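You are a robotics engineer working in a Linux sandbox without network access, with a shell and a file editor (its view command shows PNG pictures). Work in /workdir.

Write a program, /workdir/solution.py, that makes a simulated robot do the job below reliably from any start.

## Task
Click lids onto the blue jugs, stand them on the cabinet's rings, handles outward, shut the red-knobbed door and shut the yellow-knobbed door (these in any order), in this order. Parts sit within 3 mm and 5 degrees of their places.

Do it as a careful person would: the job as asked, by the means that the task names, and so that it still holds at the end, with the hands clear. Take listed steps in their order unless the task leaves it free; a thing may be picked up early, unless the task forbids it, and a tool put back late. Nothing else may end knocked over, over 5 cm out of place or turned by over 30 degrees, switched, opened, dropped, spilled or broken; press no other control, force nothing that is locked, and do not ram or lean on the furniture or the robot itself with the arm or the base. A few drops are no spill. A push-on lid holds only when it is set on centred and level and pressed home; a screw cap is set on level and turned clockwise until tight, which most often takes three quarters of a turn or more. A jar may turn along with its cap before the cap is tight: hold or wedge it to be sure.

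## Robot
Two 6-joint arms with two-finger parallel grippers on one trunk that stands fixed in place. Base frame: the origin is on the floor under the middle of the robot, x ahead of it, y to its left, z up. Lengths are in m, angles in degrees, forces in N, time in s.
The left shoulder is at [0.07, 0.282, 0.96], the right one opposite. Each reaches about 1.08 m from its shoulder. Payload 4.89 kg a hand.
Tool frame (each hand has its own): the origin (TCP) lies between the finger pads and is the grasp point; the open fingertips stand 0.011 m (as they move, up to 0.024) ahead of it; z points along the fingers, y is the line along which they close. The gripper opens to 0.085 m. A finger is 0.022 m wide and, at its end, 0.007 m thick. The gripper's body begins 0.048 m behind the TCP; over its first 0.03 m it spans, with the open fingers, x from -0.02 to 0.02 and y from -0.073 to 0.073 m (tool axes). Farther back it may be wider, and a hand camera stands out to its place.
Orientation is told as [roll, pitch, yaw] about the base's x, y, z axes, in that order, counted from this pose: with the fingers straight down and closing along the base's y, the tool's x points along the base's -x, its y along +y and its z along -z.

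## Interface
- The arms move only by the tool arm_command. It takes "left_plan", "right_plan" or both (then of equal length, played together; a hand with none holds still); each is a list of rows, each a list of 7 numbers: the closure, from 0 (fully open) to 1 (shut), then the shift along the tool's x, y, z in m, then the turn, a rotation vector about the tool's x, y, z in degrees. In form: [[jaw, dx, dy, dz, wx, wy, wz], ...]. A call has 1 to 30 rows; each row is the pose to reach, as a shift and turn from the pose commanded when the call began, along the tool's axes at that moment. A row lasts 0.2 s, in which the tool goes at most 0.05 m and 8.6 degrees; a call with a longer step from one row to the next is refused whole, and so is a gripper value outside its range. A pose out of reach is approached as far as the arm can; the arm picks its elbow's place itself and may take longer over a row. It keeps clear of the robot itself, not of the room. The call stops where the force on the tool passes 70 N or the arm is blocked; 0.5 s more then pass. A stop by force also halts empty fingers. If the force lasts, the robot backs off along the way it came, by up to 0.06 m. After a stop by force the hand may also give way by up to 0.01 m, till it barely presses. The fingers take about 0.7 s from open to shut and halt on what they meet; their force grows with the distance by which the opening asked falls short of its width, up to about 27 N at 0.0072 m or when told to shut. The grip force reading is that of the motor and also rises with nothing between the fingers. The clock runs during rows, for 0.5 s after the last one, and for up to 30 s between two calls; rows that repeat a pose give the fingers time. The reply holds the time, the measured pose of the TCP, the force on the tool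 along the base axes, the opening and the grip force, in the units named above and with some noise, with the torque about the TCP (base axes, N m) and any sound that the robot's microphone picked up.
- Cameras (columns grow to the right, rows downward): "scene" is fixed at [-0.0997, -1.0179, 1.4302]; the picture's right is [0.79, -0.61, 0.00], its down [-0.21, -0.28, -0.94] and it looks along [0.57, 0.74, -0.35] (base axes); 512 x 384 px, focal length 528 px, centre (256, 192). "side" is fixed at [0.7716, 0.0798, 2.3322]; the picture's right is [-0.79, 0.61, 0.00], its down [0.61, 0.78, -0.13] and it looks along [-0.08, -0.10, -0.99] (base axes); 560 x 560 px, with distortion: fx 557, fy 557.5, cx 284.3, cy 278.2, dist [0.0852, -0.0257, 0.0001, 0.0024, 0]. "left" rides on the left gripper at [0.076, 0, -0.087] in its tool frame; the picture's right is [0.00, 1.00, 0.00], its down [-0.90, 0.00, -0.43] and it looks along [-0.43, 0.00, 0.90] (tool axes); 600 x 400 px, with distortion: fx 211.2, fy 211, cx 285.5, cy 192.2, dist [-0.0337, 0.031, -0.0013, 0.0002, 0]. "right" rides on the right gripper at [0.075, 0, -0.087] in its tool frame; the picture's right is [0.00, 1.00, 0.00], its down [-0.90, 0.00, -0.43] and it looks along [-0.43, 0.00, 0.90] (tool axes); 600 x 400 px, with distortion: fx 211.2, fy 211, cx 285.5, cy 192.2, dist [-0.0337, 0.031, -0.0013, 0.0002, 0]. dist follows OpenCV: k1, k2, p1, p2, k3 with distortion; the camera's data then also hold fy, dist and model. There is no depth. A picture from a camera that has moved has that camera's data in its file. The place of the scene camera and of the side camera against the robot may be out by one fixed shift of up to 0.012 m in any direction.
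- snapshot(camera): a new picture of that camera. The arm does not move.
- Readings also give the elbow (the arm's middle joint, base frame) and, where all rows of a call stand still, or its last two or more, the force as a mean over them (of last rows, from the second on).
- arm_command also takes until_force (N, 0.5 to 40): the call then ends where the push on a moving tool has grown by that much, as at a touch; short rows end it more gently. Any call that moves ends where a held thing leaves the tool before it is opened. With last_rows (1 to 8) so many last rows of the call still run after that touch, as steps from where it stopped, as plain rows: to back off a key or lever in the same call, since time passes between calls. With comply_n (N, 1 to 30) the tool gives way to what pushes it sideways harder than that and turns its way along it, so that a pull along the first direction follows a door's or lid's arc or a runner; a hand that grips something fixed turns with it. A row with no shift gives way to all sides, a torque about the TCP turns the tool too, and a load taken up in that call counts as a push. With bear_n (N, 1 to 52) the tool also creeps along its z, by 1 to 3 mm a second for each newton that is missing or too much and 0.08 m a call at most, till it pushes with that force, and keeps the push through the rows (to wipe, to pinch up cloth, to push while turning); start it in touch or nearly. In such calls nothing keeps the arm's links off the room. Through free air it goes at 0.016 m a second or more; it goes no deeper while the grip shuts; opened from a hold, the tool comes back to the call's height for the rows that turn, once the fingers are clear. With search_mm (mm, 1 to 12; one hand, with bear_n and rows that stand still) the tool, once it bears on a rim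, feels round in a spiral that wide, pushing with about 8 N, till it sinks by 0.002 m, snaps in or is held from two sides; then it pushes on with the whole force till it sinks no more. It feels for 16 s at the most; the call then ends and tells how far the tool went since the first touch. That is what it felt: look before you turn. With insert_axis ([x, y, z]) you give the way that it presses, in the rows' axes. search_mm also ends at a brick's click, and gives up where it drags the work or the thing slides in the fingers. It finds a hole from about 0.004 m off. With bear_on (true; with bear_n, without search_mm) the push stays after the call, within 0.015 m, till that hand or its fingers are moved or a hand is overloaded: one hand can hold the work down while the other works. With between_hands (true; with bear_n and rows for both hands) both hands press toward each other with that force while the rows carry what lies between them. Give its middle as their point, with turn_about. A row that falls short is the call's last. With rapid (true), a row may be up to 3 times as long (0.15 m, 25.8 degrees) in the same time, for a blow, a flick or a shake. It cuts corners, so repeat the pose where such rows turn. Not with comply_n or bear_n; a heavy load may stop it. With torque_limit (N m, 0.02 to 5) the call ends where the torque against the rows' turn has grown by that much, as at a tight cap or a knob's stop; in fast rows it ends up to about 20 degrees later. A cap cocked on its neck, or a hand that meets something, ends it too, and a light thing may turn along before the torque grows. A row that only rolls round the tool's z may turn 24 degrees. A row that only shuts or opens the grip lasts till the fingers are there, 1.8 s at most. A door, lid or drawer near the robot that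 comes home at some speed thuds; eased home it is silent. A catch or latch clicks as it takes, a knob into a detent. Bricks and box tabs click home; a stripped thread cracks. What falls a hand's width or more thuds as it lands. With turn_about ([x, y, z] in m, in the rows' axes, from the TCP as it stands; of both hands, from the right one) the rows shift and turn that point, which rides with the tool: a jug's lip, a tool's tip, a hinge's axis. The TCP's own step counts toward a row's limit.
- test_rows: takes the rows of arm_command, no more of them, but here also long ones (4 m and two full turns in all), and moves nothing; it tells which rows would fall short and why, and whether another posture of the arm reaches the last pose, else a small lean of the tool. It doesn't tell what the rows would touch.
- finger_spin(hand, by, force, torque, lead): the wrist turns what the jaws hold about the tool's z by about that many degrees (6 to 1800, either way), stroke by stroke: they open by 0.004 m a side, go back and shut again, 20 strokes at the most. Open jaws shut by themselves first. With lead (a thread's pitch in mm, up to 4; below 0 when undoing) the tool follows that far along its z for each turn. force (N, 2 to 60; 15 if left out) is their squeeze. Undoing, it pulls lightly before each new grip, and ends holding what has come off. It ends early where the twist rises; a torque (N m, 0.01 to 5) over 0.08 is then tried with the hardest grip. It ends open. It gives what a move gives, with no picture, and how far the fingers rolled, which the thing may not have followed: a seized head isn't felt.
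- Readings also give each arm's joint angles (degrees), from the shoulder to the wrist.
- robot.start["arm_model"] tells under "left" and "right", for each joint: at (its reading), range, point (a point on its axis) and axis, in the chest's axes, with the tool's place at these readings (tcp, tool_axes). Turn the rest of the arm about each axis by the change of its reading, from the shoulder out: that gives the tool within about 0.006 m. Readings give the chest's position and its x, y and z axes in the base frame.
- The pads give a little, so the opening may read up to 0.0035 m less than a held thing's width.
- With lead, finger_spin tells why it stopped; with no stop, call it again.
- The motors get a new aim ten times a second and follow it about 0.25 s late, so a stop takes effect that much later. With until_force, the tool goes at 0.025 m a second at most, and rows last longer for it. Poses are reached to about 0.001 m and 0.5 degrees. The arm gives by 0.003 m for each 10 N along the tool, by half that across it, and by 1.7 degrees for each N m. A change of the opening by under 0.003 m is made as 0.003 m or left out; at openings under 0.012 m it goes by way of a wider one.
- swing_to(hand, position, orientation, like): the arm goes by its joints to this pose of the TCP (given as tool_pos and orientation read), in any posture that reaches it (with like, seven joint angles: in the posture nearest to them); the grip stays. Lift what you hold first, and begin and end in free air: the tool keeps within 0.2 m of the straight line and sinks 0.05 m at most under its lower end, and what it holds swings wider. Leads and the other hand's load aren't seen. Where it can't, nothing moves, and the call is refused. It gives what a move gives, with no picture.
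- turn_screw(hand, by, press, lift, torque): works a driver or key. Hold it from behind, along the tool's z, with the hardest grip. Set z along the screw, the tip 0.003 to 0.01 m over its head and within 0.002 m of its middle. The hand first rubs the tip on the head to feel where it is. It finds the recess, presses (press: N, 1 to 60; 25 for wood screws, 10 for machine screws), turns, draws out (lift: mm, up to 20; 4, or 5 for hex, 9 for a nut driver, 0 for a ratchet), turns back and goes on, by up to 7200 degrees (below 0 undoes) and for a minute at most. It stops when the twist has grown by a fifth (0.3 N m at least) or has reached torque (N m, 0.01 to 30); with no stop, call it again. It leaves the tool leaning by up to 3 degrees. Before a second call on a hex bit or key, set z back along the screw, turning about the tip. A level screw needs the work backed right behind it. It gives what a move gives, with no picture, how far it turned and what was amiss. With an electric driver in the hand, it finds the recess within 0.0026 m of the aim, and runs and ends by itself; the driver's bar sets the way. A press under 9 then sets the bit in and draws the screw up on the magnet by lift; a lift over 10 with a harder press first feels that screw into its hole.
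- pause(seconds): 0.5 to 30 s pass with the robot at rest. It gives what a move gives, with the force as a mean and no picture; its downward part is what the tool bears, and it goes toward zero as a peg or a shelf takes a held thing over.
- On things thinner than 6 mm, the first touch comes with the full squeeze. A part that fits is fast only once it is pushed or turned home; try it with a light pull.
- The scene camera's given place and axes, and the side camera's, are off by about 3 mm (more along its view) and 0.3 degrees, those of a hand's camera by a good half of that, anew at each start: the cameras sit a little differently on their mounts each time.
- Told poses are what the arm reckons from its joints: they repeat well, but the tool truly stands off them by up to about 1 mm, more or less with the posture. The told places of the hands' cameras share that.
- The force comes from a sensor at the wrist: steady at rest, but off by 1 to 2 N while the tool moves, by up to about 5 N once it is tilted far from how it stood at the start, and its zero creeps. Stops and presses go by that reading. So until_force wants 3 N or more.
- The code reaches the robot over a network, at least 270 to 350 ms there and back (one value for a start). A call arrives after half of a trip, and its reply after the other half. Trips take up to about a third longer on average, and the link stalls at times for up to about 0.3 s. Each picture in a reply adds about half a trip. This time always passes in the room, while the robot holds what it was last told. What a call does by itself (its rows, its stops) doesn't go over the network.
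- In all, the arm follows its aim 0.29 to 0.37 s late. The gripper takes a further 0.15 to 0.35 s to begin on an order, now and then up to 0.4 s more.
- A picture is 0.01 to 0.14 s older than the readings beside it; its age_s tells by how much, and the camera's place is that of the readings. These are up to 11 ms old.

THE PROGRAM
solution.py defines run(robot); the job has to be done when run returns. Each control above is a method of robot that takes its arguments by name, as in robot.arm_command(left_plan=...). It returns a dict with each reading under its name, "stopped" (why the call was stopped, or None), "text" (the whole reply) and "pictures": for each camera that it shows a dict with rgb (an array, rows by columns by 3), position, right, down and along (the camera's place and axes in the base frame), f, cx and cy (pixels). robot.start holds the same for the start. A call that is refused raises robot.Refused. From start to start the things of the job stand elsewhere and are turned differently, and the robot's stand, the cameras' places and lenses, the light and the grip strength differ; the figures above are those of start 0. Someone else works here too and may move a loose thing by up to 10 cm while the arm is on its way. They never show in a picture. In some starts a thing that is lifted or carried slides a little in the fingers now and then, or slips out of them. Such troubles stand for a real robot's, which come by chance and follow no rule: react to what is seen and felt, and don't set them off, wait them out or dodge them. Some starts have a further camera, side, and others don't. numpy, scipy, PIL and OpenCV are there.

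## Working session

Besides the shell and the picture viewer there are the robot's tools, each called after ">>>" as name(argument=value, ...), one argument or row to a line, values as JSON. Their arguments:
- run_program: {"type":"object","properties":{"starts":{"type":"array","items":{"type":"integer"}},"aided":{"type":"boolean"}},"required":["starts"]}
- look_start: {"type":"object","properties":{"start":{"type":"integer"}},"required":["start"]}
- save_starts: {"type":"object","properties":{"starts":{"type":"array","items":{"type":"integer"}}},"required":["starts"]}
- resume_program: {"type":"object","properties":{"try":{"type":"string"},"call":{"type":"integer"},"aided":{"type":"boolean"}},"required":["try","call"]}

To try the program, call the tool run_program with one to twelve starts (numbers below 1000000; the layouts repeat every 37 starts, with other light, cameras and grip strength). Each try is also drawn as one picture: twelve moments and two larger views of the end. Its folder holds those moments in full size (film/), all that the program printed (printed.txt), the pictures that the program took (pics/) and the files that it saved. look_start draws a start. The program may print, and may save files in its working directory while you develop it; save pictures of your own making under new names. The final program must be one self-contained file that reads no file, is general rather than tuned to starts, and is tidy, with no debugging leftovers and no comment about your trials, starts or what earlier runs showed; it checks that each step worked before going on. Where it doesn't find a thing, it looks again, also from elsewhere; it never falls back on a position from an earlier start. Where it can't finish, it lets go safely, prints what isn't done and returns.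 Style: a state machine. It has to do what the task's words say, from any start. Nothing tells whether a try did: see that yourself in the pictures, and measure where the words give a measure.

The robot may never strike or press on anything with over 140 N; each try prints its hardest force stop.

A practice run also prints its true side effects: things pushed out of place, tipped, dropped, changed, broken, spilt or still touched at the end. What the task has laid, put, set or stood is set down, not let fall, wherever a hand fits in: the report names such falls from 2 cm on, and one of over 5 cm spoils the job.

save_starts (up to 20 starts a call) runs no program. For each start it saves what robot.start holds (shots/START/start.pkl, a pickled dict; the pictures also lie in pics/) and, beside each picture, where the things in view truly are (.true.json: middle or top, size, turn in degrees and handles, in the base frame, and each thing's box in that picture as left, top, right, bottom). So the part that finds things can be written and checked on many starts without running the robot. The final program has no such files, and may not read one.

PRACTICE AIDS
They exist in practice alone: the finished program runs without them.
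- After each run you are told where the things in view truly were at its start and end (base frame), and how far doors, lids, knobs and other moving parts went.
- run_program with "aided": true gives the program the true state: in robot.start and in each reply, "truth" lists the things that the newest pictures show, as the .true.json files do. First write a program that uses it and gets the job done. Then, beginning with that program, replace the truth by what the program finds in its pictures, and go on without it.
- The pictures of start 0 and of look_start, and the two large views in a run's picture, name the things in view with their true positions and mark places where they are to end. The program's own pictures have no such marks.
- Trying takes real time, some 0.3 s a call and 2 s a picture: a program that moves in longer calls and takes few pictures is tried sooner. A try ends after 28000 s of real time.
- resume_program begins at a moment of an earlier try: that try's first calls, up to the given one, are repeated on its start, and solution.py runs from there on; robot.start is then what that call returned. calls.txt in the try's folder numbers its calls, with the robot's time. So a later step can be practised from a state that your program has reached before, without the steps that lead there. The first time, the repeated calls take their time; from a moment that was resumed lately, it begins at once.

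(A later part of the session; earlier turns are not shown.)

```bash
cd /workdir; ls; cd dev; ls; wc -l p[1-7]_*.py
```

```text
__pycache__
bak_0800
bak_1100
bak_1300
bak_1400
bak_1525
bak_1635
bak_1735
bak_1815
bak_1910
bak_1945
dev
pics
runs
shots
solution.py
start0
aided1.py
base.py
c0.txt
c1.txt
cam.py
chk.py
collect.py
common.py
cover.py
cover2.py
dev.sh
devh.sh
devlog.py
devr.sh
dlib.py
e1.py
e10.py
e2.py
e3.py
e4.py
e5.py
e6.py
e7.py
e8.py
e9.py
ed.py
endchk.py
ev28.py
exp1.py
exp10.py
exp11.py
exp2.py
exp3.py
exp4.py
exp5.py
exp6.py
exp7.py
exp8.py
exp9.py
hook.py
hook2.py
lib.py
m_scene.png
m_side.png
mk.sh
o1.txt
o2.txt
offplan.py
p1_geometry.py
p2_world.py
p3_plans.py
p4_hands.py
p5_vision.py
p6_things.py
p7_job.py
pics.py
prof
q.py
q10.py
q11.py
q12.py
q13.py
q14.py
q15.py
q16.py
q17.py
q18.py
q19.py
q2.py
q20.py
q21.py
q22.py
q23.py
q24.py
q25.py
q26.py
q27.py
q28.py
q29.py
q3.py
q30.py
q31.py
q32.py
q33.py
q34.py
q35.py
q36.py
q37.py
q38.py
q39.py
q4.py
q40.py
q41.py
q42.py
q43.py
q44.py
q45.py
q46.py
q47.py
q48.py
q49.py
q5.py
q50.py
q51.py
q52.py
q53.py
q54.py
q55.py
q56.py
q57.py
q58.py
q6.py
q7.py
q8.py
q9.py
r338.py
r345.py
r345b.py
r345c.py
r345d.py
rlib.py
rplan.py
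s0.txt
s1.txt
shim.py
shim345.py
show.py
stock.py
summ.py
synth.py
t.png
t1.png
truth.py
tstock.py
ulib.py
upic.py
view.py
vlib.py
way.pkl
way.txt
zoom.py
   175 p1_geometry.py
   474 p2_world.py
   481 p3_plans.py
   125 p4_hands.py
   260 p5_vision.py
   391 p6_things.py
   531 p7_job.py
  2437 total
```

```bash
cd /workdir/dev; cat p3_plans.py
```

```text
# ---------------------------------------------------------------------------- grasps and transfers


@dataclass(eq=False)
class Grasp:
    kind: str
    tool: np.ndarray  # the tool's pose in the thing's frame
    opening: float  # of the fingers on their way in and out
    width: float  # of what they close on
    cost: float


def over_tab(heading, lean):
    """The tool's pose in a lid's frame, with the fingertips just over the lid's top."""
    sine, cosine = np.sin(np.radians(lean)), np.cos(np.radians(lean))
    height = 0.030 + 0.011 * abs(sine) + tip_reach(TAB_WIDTH) * cosine
    return turn(Z, heading) @ hand_pose((-0.017 * sine, 0.0, height), 0.0, lean)


def tab_grasps(seat=np.eye(4)):
    return [Grasp('tab', seat @ over_tab(heading, lean), 0.04, TAB_WIDTH, (lean / 40) ** 2 + 0.2 * (lean < 0))
            for heading, lean in itertools.product((0, 180), (0, 15, -15, 28, -28, 40))]


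def edge_grasps(azimuth):
    """Pinches of a tumbled or hemmed-in lid by a hand that comes from an azimuth: of its tab, however
    that is turned, over its top and bottom, or on its wall."""
    grasps, askew = [], abs(np.sin(np.radians(2 * azimuth)))
    for roll in (0, 180):
        grasps += [Grasp('stub', over_tab(azimuth + 180, lean) @ turn(Z, roll), 0.052, TAB_WIDTH, 1.0 + 0.5 * askew)
                   for lean in (15, 28, 40, 60, 85)]
        tips = hand_pose((LID_RADIUS - 0.016, 0.0, LID_FLANGE / 2), 180.0, 90.0, 90.0 + roll)
        grasps.append(Grasp('edge', turn(Z, azimuth) @ tips @ shift(z=-tip_reach(LID_FLANGE)), 0.055, LID_FLANGE, 1.0))
        for side, (lean, x, z) in itertools.product((1, -1), ((125, -0.012, 0.007), (155, -0.004, 0.011))):
            tips = hand_pose((x, side * (LID_PLUG_RADIUS - 0.002), z), 180.0, lean, roll)
            grasps.append(Grasp('wall', turn(Z, azimuth) @ tips @ shift(z=-tip_reach(0.0)), 0.03, 0.005, 2.0))
    return grasps


def handle_grasps():
    """Pinches of the handle's two edges at its bend, where the jug can't swing between the pads."""
    return [Grasp('shelve' if lean > 50 else 'handle',
                  hand_pose((0.074, 0.0, 0.133), 180.0, lean, roll) @ shift(z=-0.001 - 0.003 * (lean < 50)),
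                  0.042, HANDLE_WIDTH, abs(lean - 65) / 30 if lean > 50 else 0.4)
            for lean, roll in [(65, 0), (55, 0), (73, 0), (40, 0), (25, 0), (10, 0), (25, 180), (10, 180)]]


def clear_of_jug(grasps):
    """Those of the grasps in which the hand has room beside the jug that it takes."""
    solids, kept = Jug(np.eye(4)).solids(), []
    for grasp in grasps:
        spheres = np.r_[HAND_SPHERES, finger_spheres(FULL_OPENING)] if grasp.kind == 'body' else HAND_SPHERES
        if clearance_of(apply(grasp.tool[None], spheres[:, :3]), spheres[:, 3], solids)[0] > -0.002:
            kept.append(grasp)
    return kept


@functools.cache
def rim_grasps():
    grasps = []
    for azimuth, way, lean in itertools.product((60, 90, 120, 150, 210, 240, 270, 300), (90, -90),
                                                (0, 15, -15, 30, -30, 45, -45)):
        depth = 0.010 / np.cos(np.radians(lean)) + 0.0055 * abs(np.tan(np.radians(lean)))
        tool = (turn(Z, azimuth) @ hand_pose((0.0435, 0.0, JUG_HEIGHT - 0.009), way, lean)
                @ shift(z=depth - tip_reach(0.0)))
        grasps.append(Grasp('rim', tool, 0.03, 0.007, 0.8 + (lean / 45) ** 2 / 2 + 0.4 * (120 < azimuth < 240)))
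    return grasps


@functools.cache
def flat_grasps():
    """Pinches of the handle's inner and outer face, from beside the jug."""
    grasps = []
    for side, roll, lean in itertools.product((1, -1), (0, 180), (148, 135, 120, 105, 90, 75, 60, 45, 35)):
        sine, cosine = np.sin(np.radians(lean)), abs(np.cos(np.radians(lean)))
        tool = hand_pose((0.0815, -side * 0.006, 0.092), side * -90.0, lean, roll)
        tool = tool @ shift(z=-tip_reach(HANDLE_THICKNESS) - 0.0077 * cosine / sine)
        grasps.append(Grasp('flat', tool, 0.032, HANDLE_THICKNESS, 0.9 + abs(lean - 60) / 150))
    return grasps


@functools.cache
def body_grasps():
    """Grips across the body of a lying jug near its foot, where that is narrow enough."""
    ways = ((68, 0.035, 0.007), (90, 0.035, 0.002), (112, 0.03, 0.005), (135, 0.022, 0.002), (158, 0.018, 0.002))
    return clear_of_jug(
        Grasp('body', turn(Z, azimuth) @ hand_pose((0.0, 0.0, height), 180.0, lean, roll) @ shift(z=-short),
              FULL_OPENING, 2 * jug_radius(height), 1.6 + lean / 200)
        for azimuth in np.arange(67.5, 300.0, 22.5) for lean, height, short in ways for roll in (0, 180))


def grasps_of(thing):
    if isinstance(thing, Lid):
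        return tab_grasps() if tilt_of(thing.pose) < 55.0 else []
    grasps = flat_grasps() + (handle_grasps() if thing.upright else body_grasps())
    return grasps + (tab_grasps(thing.seat()) if thing.lidded else rim_grasps())


@dataclass(eq=False)
class Transfer:
    """One pick and place."""
    hand: object
    thing: object
    grasp: Grasp
    target: np.ndarray
    cost: float
    onto: Jug = None  # the jug that a lid goes onto
    door: tuple = None  # a door that has to make way first, and the angle for it


class Planner:
    """Chooses the hand, the grasp and the place for each move of a thing."""

    LEAST_ROOM = 0.003
    WAY_IN = 0.06
    LIFT = 0.03
    SEAT_LIFT = 0.045
    SHELF_LIFT = 0.02
    SHELF_WAY = 0.165
    MOST_TRANSFERS = 5  # of one jug, after which its detours are given up
    TIPPING_COSTS = {0: 0.7, 25: 1.0, 38: 1.3, 52: 2.0, 150: 7.0}  # of leaving a lid at a tilt
    VIEW_RAY = 12.0  # from the fingers' direction to the middle of the camera's free view

    def __init__(self, scene, hands, trunk):
        self.scene, self.hands, self.trunk = scene, hands, trunk

    def space(self, hand, opening, load=None, without=(), parked=True):
        """The free space of a hand; the other one counts as parked or as where it is."""
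        other = next(h for h in self.hands if h is not hand)
        solids = self.scene.solids(without) + other.kinematics.solids(other.park if parked else other.pose)
        return Space(hand.kinematics, solids, self.trunk, opening, load)

    def way_out(self, pose):
        """The poses that a thing passes on its straight ways up from where it rests."""
        if pose[2, 3] > self.scene.cabinet[2, 3] + 0.1:
            return [shift(z=self.SEAT_LIFT) @ pose]
        if not self.scene.inside(pose[:3, 3]):
            return [shift(z=self.LIFT) @ pose]
        raised = shift(z=self.SHELF_LIFT) @ pose
        return [raised, shift(*-self.SHELF_WAY * self.scene.cabinet[:3, 1]) @ raised]

    def prices(self, hand, thing, grasps, poses, without=()):
        """For each pose and grasp, the cost of taking or leaving the thing there; inf if it can't be done."""
        poses = np.reshape(poses, (-1, 4, 4))
        clear = np.reshape([self.way_out(pose)[-1] for pose in poses], (-1, 4, 4))
        tools = np.reshape([grasp.tool for grasp in grasps], (-1, 4, 4))
        held = poses[:, None] @ tools
        room = np.full(held.shape[:2], 0.06)
        for opening in {grasp.opening for grasp in grasps}:
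            space = self.space(hand, opening, without=(thing, *without))
            for passed in (held, clear[:, None] @ tools, held @ shift(z=-self.WAY_IN),
                           held @ shift(z=-self.WAY_IN / 2)):
                left = (room > self.LEAST_ROOM) & [grasp.opening == opening for grasp in grasps]
                room[left] = np.minimum(room[left], space.clearance(passed[left], isinstance(thing, Jug)))
        angles = hand.kinematics.solve(held.reshape(-1, 4, 4))[0].reshape(*room.shape, 6)
        strain = np.maximum(35.0 - angles[..., 2], 0.0) / 30 + np.maximum(abs(angles[..., 5]) - 150, 0.0) / 20
        own = [grasp.cost / 2 + 0.4 * thing.failures[hand, grasp.kind] ** 1.6 for grasp in grasps]
        middles = apply(poses, [apply(inverse(thing.pose), thing.middle)])
        levers = abs(np.sum(np.cross(middles - held[..., :3, 3], Z) * held[..., :3, 1], axis=-1))
        sway = np.maximum(levers - 0.025, 0.0) * [30.0 * (grasp.kind in ('tab', 'flat')) for grasp in grasps]
        return np.where(room > self.LEAST_ROOM, own + strain + sway + np.maximum(0.025 - room, 0.0) * 50, np.inf)

    def spots(self, thing, upright=True):
        """Free poses on the board and on the table to leave a thing in, and what each costs."""
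        scene = self.scene
        if upright:
            places = ([(x, -0.085, 0.0) for x in RING_SPOTS[:, 0]]
                      + [(s * x, y, 0.3) for s in (1, -1) for x in (0.3, 0.37, 0.49, 0.56)
                         for y in (-0.125, -0.06, 0.01, 0.08)])
            turns = [(heading,) for heading in range(-180, 180, 30)]
            feet = circle(JUG_FOOT_RADIUS + 0.012, 0.0, 8)
        else:
            places = [(s * x, y, 0.3) for s in (1, -1) for x in (0.32, 0.52, 0.55, 0.62)
                      for y in (-0.1, -0.06, 0.0, 0.08)]
            turns = list(itertools.product(range(-180, 180, 15), ('left', 'right')))
            feet = [(r, 0.0, h) for r in (0.0, 0.095) for h in (-0.01, JUG_HEIGHT + 0.01)]
        poses, costs = [], []
        for (x, y, cost), turned in itertools.product(places, turns):
            top = scene.top_under(apply(scene.cabinet, (x, y, 0.0)))
            pose = scene.cabinet @ (standing if upright else lying)(x, y, top - scene.cabinet[2, 3], *turned)
            corners = apply(pose, feet)
            if np.all(scene.top_under(corners) == top) and scene.local(corners)[:, 1].min() > TABLE_EDGE + 0.02:
                poses.append(pose)
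                costs.append(cost)
        poses, spheres = np.array(poses), thing.spheres()
        solids = [solid for solid in scene.solids((thing,)) + self.trunk if not solid.support]
        room = clearance_of(apply(poses, spheres[:, :3]), spheres[:, 3], solids)
        costs = np.array(costs) + (0.06 - room) * 10
        good = room > Space.MARGIN
        for pose in [thing.pose, *thing.left]:
            distance, angle = gap(poses, pose)
            good &= (distance > 0.03) | (angle > 20.0)
        return poses[good], costs[good]

    def transfers(self, thing, poses, rest, choice=None):
        """The transfers that take a thing to one of the poses, given what each pose costs afterward."""
        poses, rest = poses[np.isfinite(rest)], rest[np.isfinite(rest)]
        distance, angle = gap(poses, thing.pose)
        moves = []
        for hand in self.hands if len(poses) else ():
            grasps = choice or grasps_of(thing)
            taking = self.prices(hand, thing, grasps, thing.pose)[0]
            grasps = [grasp for grasp, price in zip(grasps, taking) if price < np.inf]
            total = self.prices(hand, thing, grasps, poses) + taking[taking < np.inf]
            total += (rest + 1.0 + 2.0 * distance + angle / 600)[:, None]
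            moves += [Transfer(hand, thing, grasps[k], poses[i], total[i, k])
                      for i, k in zip(*np.nonzero(total < np.inf))]
        return moves

    def onward_costs(self, jug, poses, goals, rest, grasps):
        """For each pose, what it costs to take the jug from there to the best of the goals."""
        goals, rest = goals[np.isfinite(rest)], rest[np.isfinite(rest)]
        costs = np.full(len(poses), np.inf)
        ways = 1.0 + 2.0 * gap(poses[:, None], goals[None])[0] + rest
        for hand in self.hands if len(goals) else ():
            taking = self.prices(hand, jug, grasps, poses)
            for k in np.flatnonzero(np.isfinite(taking).any(axis=0)):
                leaving = self.prices(hand, jug, grasps[k:k + 1], goals)[:, 0]
                costs = np.minimum(costs, taking[:, k] + (ways + leaving).min(axis=1))
        return costs

    def overhang(self, move):
        """How much nearer to the table's edge than it has to the load comes on its way; None if there is no way."""
        hand, thing, grasp = move.hand, move.thing, move.grasp
        loaded = self.space(hand, grasp.width, moved(inverse(grasp.tool), thing.spheres()), (thing,))
        start, end = (self.way_out(pose)[-1] @ grasp.tool for pose in (thing.pose, move.target))
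        way = loaded.route(start, end, self.scene.edge_toll)
        if way is None or self.space(hand, grasp.opening).route(
                hand.park, thing.pose @ grasp.tool @ shift(z=-self.WAY_IN)) is None:
            return None
        middle = apply(inverse(thing.pose @ grasp.tool), thing.middle)
        depths = [self.scene.local(apply(pose, middle))[1] for pose in [start, *way]]
        return min(depths[0], depths[-1], TABLE_EDGE + 0.06) - min(depths)

    def best(self, moves, sequel=None):
        """The cheapest move that can be routed, over the table if possible, and after which the sequel is true."""
        misses, second_best = Counter(), None
        for move in sorted(moves, key=lambda move: move.cost):
            grasp, target = (move.hand, move.thing, move.grasp), move.target.tobytes()
            if misses[grasp] >= 2 or misses[target] or sum(misses.values()) >= 20:
                continue
            overhang = self.overhang(move)
            if overhang is None or (overhang > 0.01 and second_best):
                misses[grasp] += 1 if overhang is None else 2
                continue
            before, move.thing.pose = move.thing.pose, move.target
            leads_on = sequel is None or sequel()
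            move.thing.pose = before
            if not leads_on:
                misses[target] += 2
            elif overhang > 0.01:
                misses[grasp], second_best = 2, move
            else:
                return move
        return second_best

    def lid_transfers(self, jug, place):
        """The transfers of a loose lid onto a jug whose foot is at that place."""
        seats = np.array([standing(*place + LID_SEAT * Z, heading) for heading in range(-180, 180, 20)])
        moves, grasps = [], tab_grasps()
        for hand in self.hands:
            seating = self.prices(hand, Lid(np.eye(4)), grasps, seats, (jug,))
            for lid in (lid for lid in self.scene.lids if lid.upright and np.isfinite(seating).any()):
                distance, angle = gap(seats, lid.pose)
                total = (seating + self.prices(hand, lid, grasps, lid.pose)[0]
                         + (2.0 * distance + angle / 600 + jug.failures[hand, 'seat'])[:, None])
                moves += [Transfer(hand, lid, grasps[k], seats[i], total[i, k], jug)
                          for i, k in zip(*np.nonzero(total < np.inf))]
        return moves

    def lid_move(self, jugs):
        """A lid's transfer onto one of the jugs, chosen so that the other lids suit the other jugs."""
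        lids, worst = self.scene.lids, 5.0
        moves = [move for jug in jugs if self.scene.steady(jug) for move in self.lid_transfers(jug, jug.pose[:3, 3])]
        pairs = {(jug, lid): min([m.cost for m in moves if m.onto is jug and m.thing is lid] + [worst])
                 for jug in jugs for lid in lids}
        for move in moves:
            others = [jug for jug in jugs if jug is not move.onto]
            move.cost = 1.1 * move.cost + min(
                sum(pairs[pair] for pair in zip(others, order))
                for order in itertools.permutations(lid for lid in lids if lid is not move.thing))
        return self.best(moves)

    def standing_moves(self, jug):
        """Tries for the first transfer toward standing a jug where one of the lids can go on it."""
        poses, costs = self.spots(jug)
        places, place_of = np.unique(poses[:, :3, 3].round(4), axis=0, return_inverse=True)
        seating = [min([move.cost for move in self.lid_transfers(jug, place)] + [np.inf]) for place in places]
        rest = costs + np.array(seating)[place_of.ravel()] / 2
        yield self.best(self.transfers(jug, poses, rest), lambda: self.best(self.lid_transfers(jug, jug.pose[:3, 3])))
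        yield from self.detours(jug, poses, costs, rest)

    def shelving_moves(self, jug):
        """Tries for the first transfer toward standing a jug on one of the free rings."""
        rings = self.scene.free_rings(jug)
        goals = np.reshape([self.scene.ring(index) for index in rings], (-1, 4, 4))
        goal_costs = np.array([0.5 * (index == 1) for index in rings])

        def direct():
            return self.best([move for move in self.transfers(jug, goals, goal_costs) if move.grasp.kind == 'shelve'])

        move = direct()
        if move is not None:
            yield move
        poses, costs = self.spots(jug)
        shelving = [grasp for grasp in handle_grasps() if grasp.kind == 'shelve']
        rest = costs + self.onward_costs(jug, poses, goals, goal_costs, shelving)
        yield self.best(self.transfers(jug, poses, rest), direct)
        yield from self.detours(jug, poses, costs, rest)

    def detours(self, jug, poses, costs, rest):
        """Tries for a transfer after which a jug can go on to the poses: standing elsewhere, or lying otherwise."""
        if not np.isfinite(rest).any() or len(jug.left) > self.MOST_TRANSFERS:
            return
        tops = tab_grasps(jug.seat()) if jug.lidded else rim_grasps()[::5]
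        onward = self.onward_costs(jug, poses, poses, rest, handle_grasps() + tops)
        yield self.best(self.transfers(jug, poses, costs + onward))
        if not jug.upright:
            beds, bed_costs = self.spots(jug, upright=False)
            onward = self.onward_costs(jug, beds, poses, costs, [g for g in grasps_of(jug) if g.tool[2, 2] < 0.1])
            yield self.best(self.transfers(jug, beds, bed_costs + onward))

    def tipping_transfers(self, lid):
        """The transfers that leave a lid leaning so little that it settles level, or else upside down with room."""
        spots, costs = self.spots(lid)
        poses = np.concatenate([spots @ tipped(tilt) for tilt in self.TIPPING_COSTS])
        costs = np.concatenate([costs + cost for cost in self.TIPPING_COSTS.values()])
        return [move for azimuth in range(0, 360, 30)
                for move in self.transfers(lid, poses @ turn(Z, -azimuth), costs, edge_grasps(azimuth))
                if move.grasp.kind != 'wall' or tilt_of(move.target) > 90.0]

    def hemmed_in(self, lid):
        """Whether neither hand has room to take a lid by the sides of its tab."""
        return all(np.isinf(self.prices(hand, lid, tab_grasps(), lid.pose)).all() for hand in self.hands)

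    def moves_aside(self, thing):
        """The transfers of a thing to the free places; to lie or lean there if it can't be stood up."""
        moves = self.transfers(thing, *self.spots(thing))
        if isinstance(thing, Lid):
            return moves if moves and thing.upright else moves + self.tipping_transfers(thing)
        return moves if moves or thing.upright else self.transfers(thing, *self.spots(thing, upright=False))

    def freeing_moves(self, thing, neighbours):
        """Tries for a transfer that frees a hemmed-in thing: of a neighbour, or of itself once a door is swung."""
        scene = self.scene
        for other in neighbours:
            if np.linalg.norm(other.middle - thing.middle) < 0.25:
                yield self.best(self.moves_aside(other), lambda: self.best(self.moves_aside(thing)))
        colour = next(colour for colour, side in DOOR_SIDE.items() if side * scene.local(thing.middle)[0] >= 0.0)
        for goal in (85.0, 65.0, 45.0, DOOR_STOP - 2.0):
            before, angle = scene.doors[colour], scene.free_swing(colour, goal)
            scene.doors[colour] = angle
            move = self.best(self.moves_aside(thing))
            scene.doors[colour] = before
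            if move is not None and self.door_sweeps(colour, angle):
                yield replace(move, door=(colour, angle))

    def clearing_move(self):
        """A transfer that frees a hemmed-in thing, else one that takes a loose thing to a roomier place."""
        things = self.scene.lids + [jug for jug in self.scene.jugs if not jug.placed]
        moves = list(filter(None, (self.best(self.moves_aside(thing)) for thing in things)))
        free = [move.thing for move in moves]
        freeing = (move for thing in things if thing not in free for move in self.freeing_moves(thing, free))
        return next(filter(None, freeing), None) or min(
            moves, key=lambda move: move.cost + len(move.thing.left), default=None)

    def next_move(self):
        """The next transfer of the job, lids first and detours last; None if there is none that can be done."""
        scene = self.scene
        loose = sorted((jug for jug in scene.jugs if not jug.placed),
                       key=lambda jug: (not jug.upright, not scene.inside(jug.middle), abs(scene.local(jug.middle)[0])))
        bare = [jug for jug in loose if not jug.lidded]
        if bare and scene.lids:
            tumbled = [lid for lid in scene.lids if not lid.upright]
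            tries = [(self.best(self.moves_aside(lid)) for lid in tumbled), map(self.lid_move, [bare]),
                     *map(self.standing_moves, bare),
                     (self.best(self.moves_aside(lid), lambda: not self.hemmed_in(lid))
                      for lid in scene.lids if lid.upright and self.hemmed_in(lid))]
        else:
            tries = [self.shelving_moves(jug) for jug in loose if jug.clicked]
        return next(filter(None, (next(moves, None) for _ in range(3) for moves in tries)), None)

    def refuges(self, hand, grasp):
        """The free poses that a hand can leave its load in, the nearest first."""
        thing = hand.load
        choices = [self.spots(thing)]
        if self.scene.rests(replace(thing, pose=thing.left[-1])):
            choices.append((thing.left[-1][None], [0.0]))
        if isinstance(thing, Jug):
            poses, costs = self.spots(thing, upright=False)
            choices.append((poses, costs + 3.0))
        poses, costs = (np.concatenate(column) for column in zip(*choices))
        distance, angle = gap(poses, thing.pose)
        costs = costs + self.prices(hand, thing, [grasp], poses)[:, 0] + 4.0 * distance + angle / 200
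        for strayed in (other for other in self.scene.jugs + self.scene.lids if other.missed and other is not thing):
            costs += 1.5 * (gap(poses, strayed.pose)[0] < 0.2)
        for index in np.argsort(costs)[:12]:
            if costs[index] < np.inf and self.route(hand, hand.holding(self.way_out(poses[index])[-1])):
                yield poses[index]

    def present_space(self, hand):
        """The free space of a hand as it is now, with its load."""
        if hand.load is None:
            return self.space(hand, hand.width, parked=False)
        return self.space(hand, hand.width, moved(hand.held, hand.load.spheres()), (hand.load,), parked=False)

    def route(self, hand, goal):
        """Way points from where a hand is to the goal, over the table with a load; None if there are none."""
        space = self.present_space(hand)
        if hand.load is not None:
            return space.route(hand.aim, goal, self.scene.edge_toll) or space.route(hand.aim, goal)
        way = space.route(hand.aim, goal)
        if way is None:
            legs = space.route(hand.park, goal), space.route(hand.aim, hand.park)
            way = legs[1] + legs[0] if all(legs) else None
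        return way

    def way_back(self, hand):
        """The end of the short straight move that best frees a hand; None where it is free."""
        space, pose = self.present_space(hand), hand.aim
        if space.clearance(pose[None])[0] > 0.015:
            return None
        ways = [-pose[:3, 2], Z, unit(Z - pose[:3, 2]), -self.scene.cabinet[:3, 1],
                unit(hand.kinematics.base - pose[:3, 3])]
        ends = [shift(*0.05 * way) @ pose for way in ways]
        rooms = [space.line_room(pose, end)[1] for end in ends]
        return ends[np.argmax([3.0 * room.min() + room.mean() for room in rooms])]

    def viewpoints(self, hand, points, distance, tilt, heading=None, near=None, without=()):
        """Tool poses from which the camera sees the points from about that distance, tilt (from
        straight down) and heading, the best first."""
        ray = turn(Y, -self.VIEW_RAY)[:3, 2]
        choices = np.array(list(itertools.product(range(-180, 180, 15), range(0, 71, 14), (1.0, 1.3))))
        poses = np.array([hand_pose(points.mean(axis=0), way, slant - self.VIEW_RAY)
                          @ shift(*-hand.eye - farther * distance * ray) for way, slant, farther in choices])
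        ways, slants, farther = choices.T
        away, angle = gap(poses, hand.park if near is None else near)
        costs = abs(slants - tilt) / 50 + 2.0 * farther + 0.5 * away
        costs += angle / 400 if heading is None else abs(wrap(ways - heading)) / 80
        free = np.flatnonzero(self.space(hand, hand.opening).clearance(poses) > Space.MARGIN)
        screens = self.scene.screens(without)
        costs[free] += [5.0 * hidden(apply(pose, hand.eye), points, screens).mean() for pose in poses[free]]
        return poses[free[np.argsort(costs[free])]]

    def past_load(self, view, points):
        """Tool poses near the present one from which the camera sees the points past its load, the best first."""
        hand = view.hand
        steps = np.concatenate([circle(radius, height, 12) for radius, height in ((0.06, 0.02), (0.085, 0.03))])
        poses = np.array([shift(*step) @ hand.aim for step in steps])
        poses = poses[self.present_space(hand).clearance(poses) > 0.015]
        merits = []
        for pose in poses:
            seen = apply(view.tool @ inverse(pose), points)
            ray = unit(seen.mean(axis=0) - view.camera[:3, 3])
            merits.append(view.sees(seen, hand.load.solids()).mean() - ray[2])
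        return poses[np.argsort(np.negative(merits))]

    def door_sweeps(self, colour, goal):
        """Hands with the poses in which their shut fingers push a door round to an angle, the best first."""
        scene = self.scene
        side = np.sign(scene.doors[colour] - goal + 1e-6)
        push = 0.15, DOOR_THICKNESS / 2 + side * (DOOR_THICKNESS / 2 + 0.014), CABINET_HEIGHT - 0.018
        angles = np.linspace(scene.doors[colour] + 12.0 * side, goal, 25)
        spots = [apply(scene.door_frame(colour, angle), push) for angle in angles]
        body = np.r_[HAND_SPHERES, finger_spheres(0.0)[7:15]]
        sweeps = []
        for hand in self.hands:
            space = self.space(hand, 0.0, without=(colour,))
            for heading, lean in itertools.product(range(-180, 180, 15), (0, 15, 30)):
                poses = np.array([hand_pose(spot, heading, lean) @ shift(z=-0.017) for spot in spots])
                joints = hand.kinematics.solve(poses)[0]
                room = space.clearance(np.r_[poses, shift(z=self.WAY_IN) @ poses[[0, -1]]]).min()
                if room > 0.005 and abs(np.diff(joints, axis=0)).max() < 15.0:
                    room = min(room, *(clearance_of(apply(pose[None], body[:, :3]), body[:, 3],
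                                                    scene.door_solids(colour, angle))[0]
                                       for pose, angle in zip(poses[::4], angles[::4])))
                    sweeps.append((lean / 30 + max(0.02 - room, 0.0) * 100 + max(35.0 - joints[:, 2].min(), 0.0) / 20
                                   + abs(joints[:, 5]).max() / 300, hand, poses))
        return [sweep[1:] for sweep in sorted(sweeps, key=lambda sweep: sweep[0])]
```

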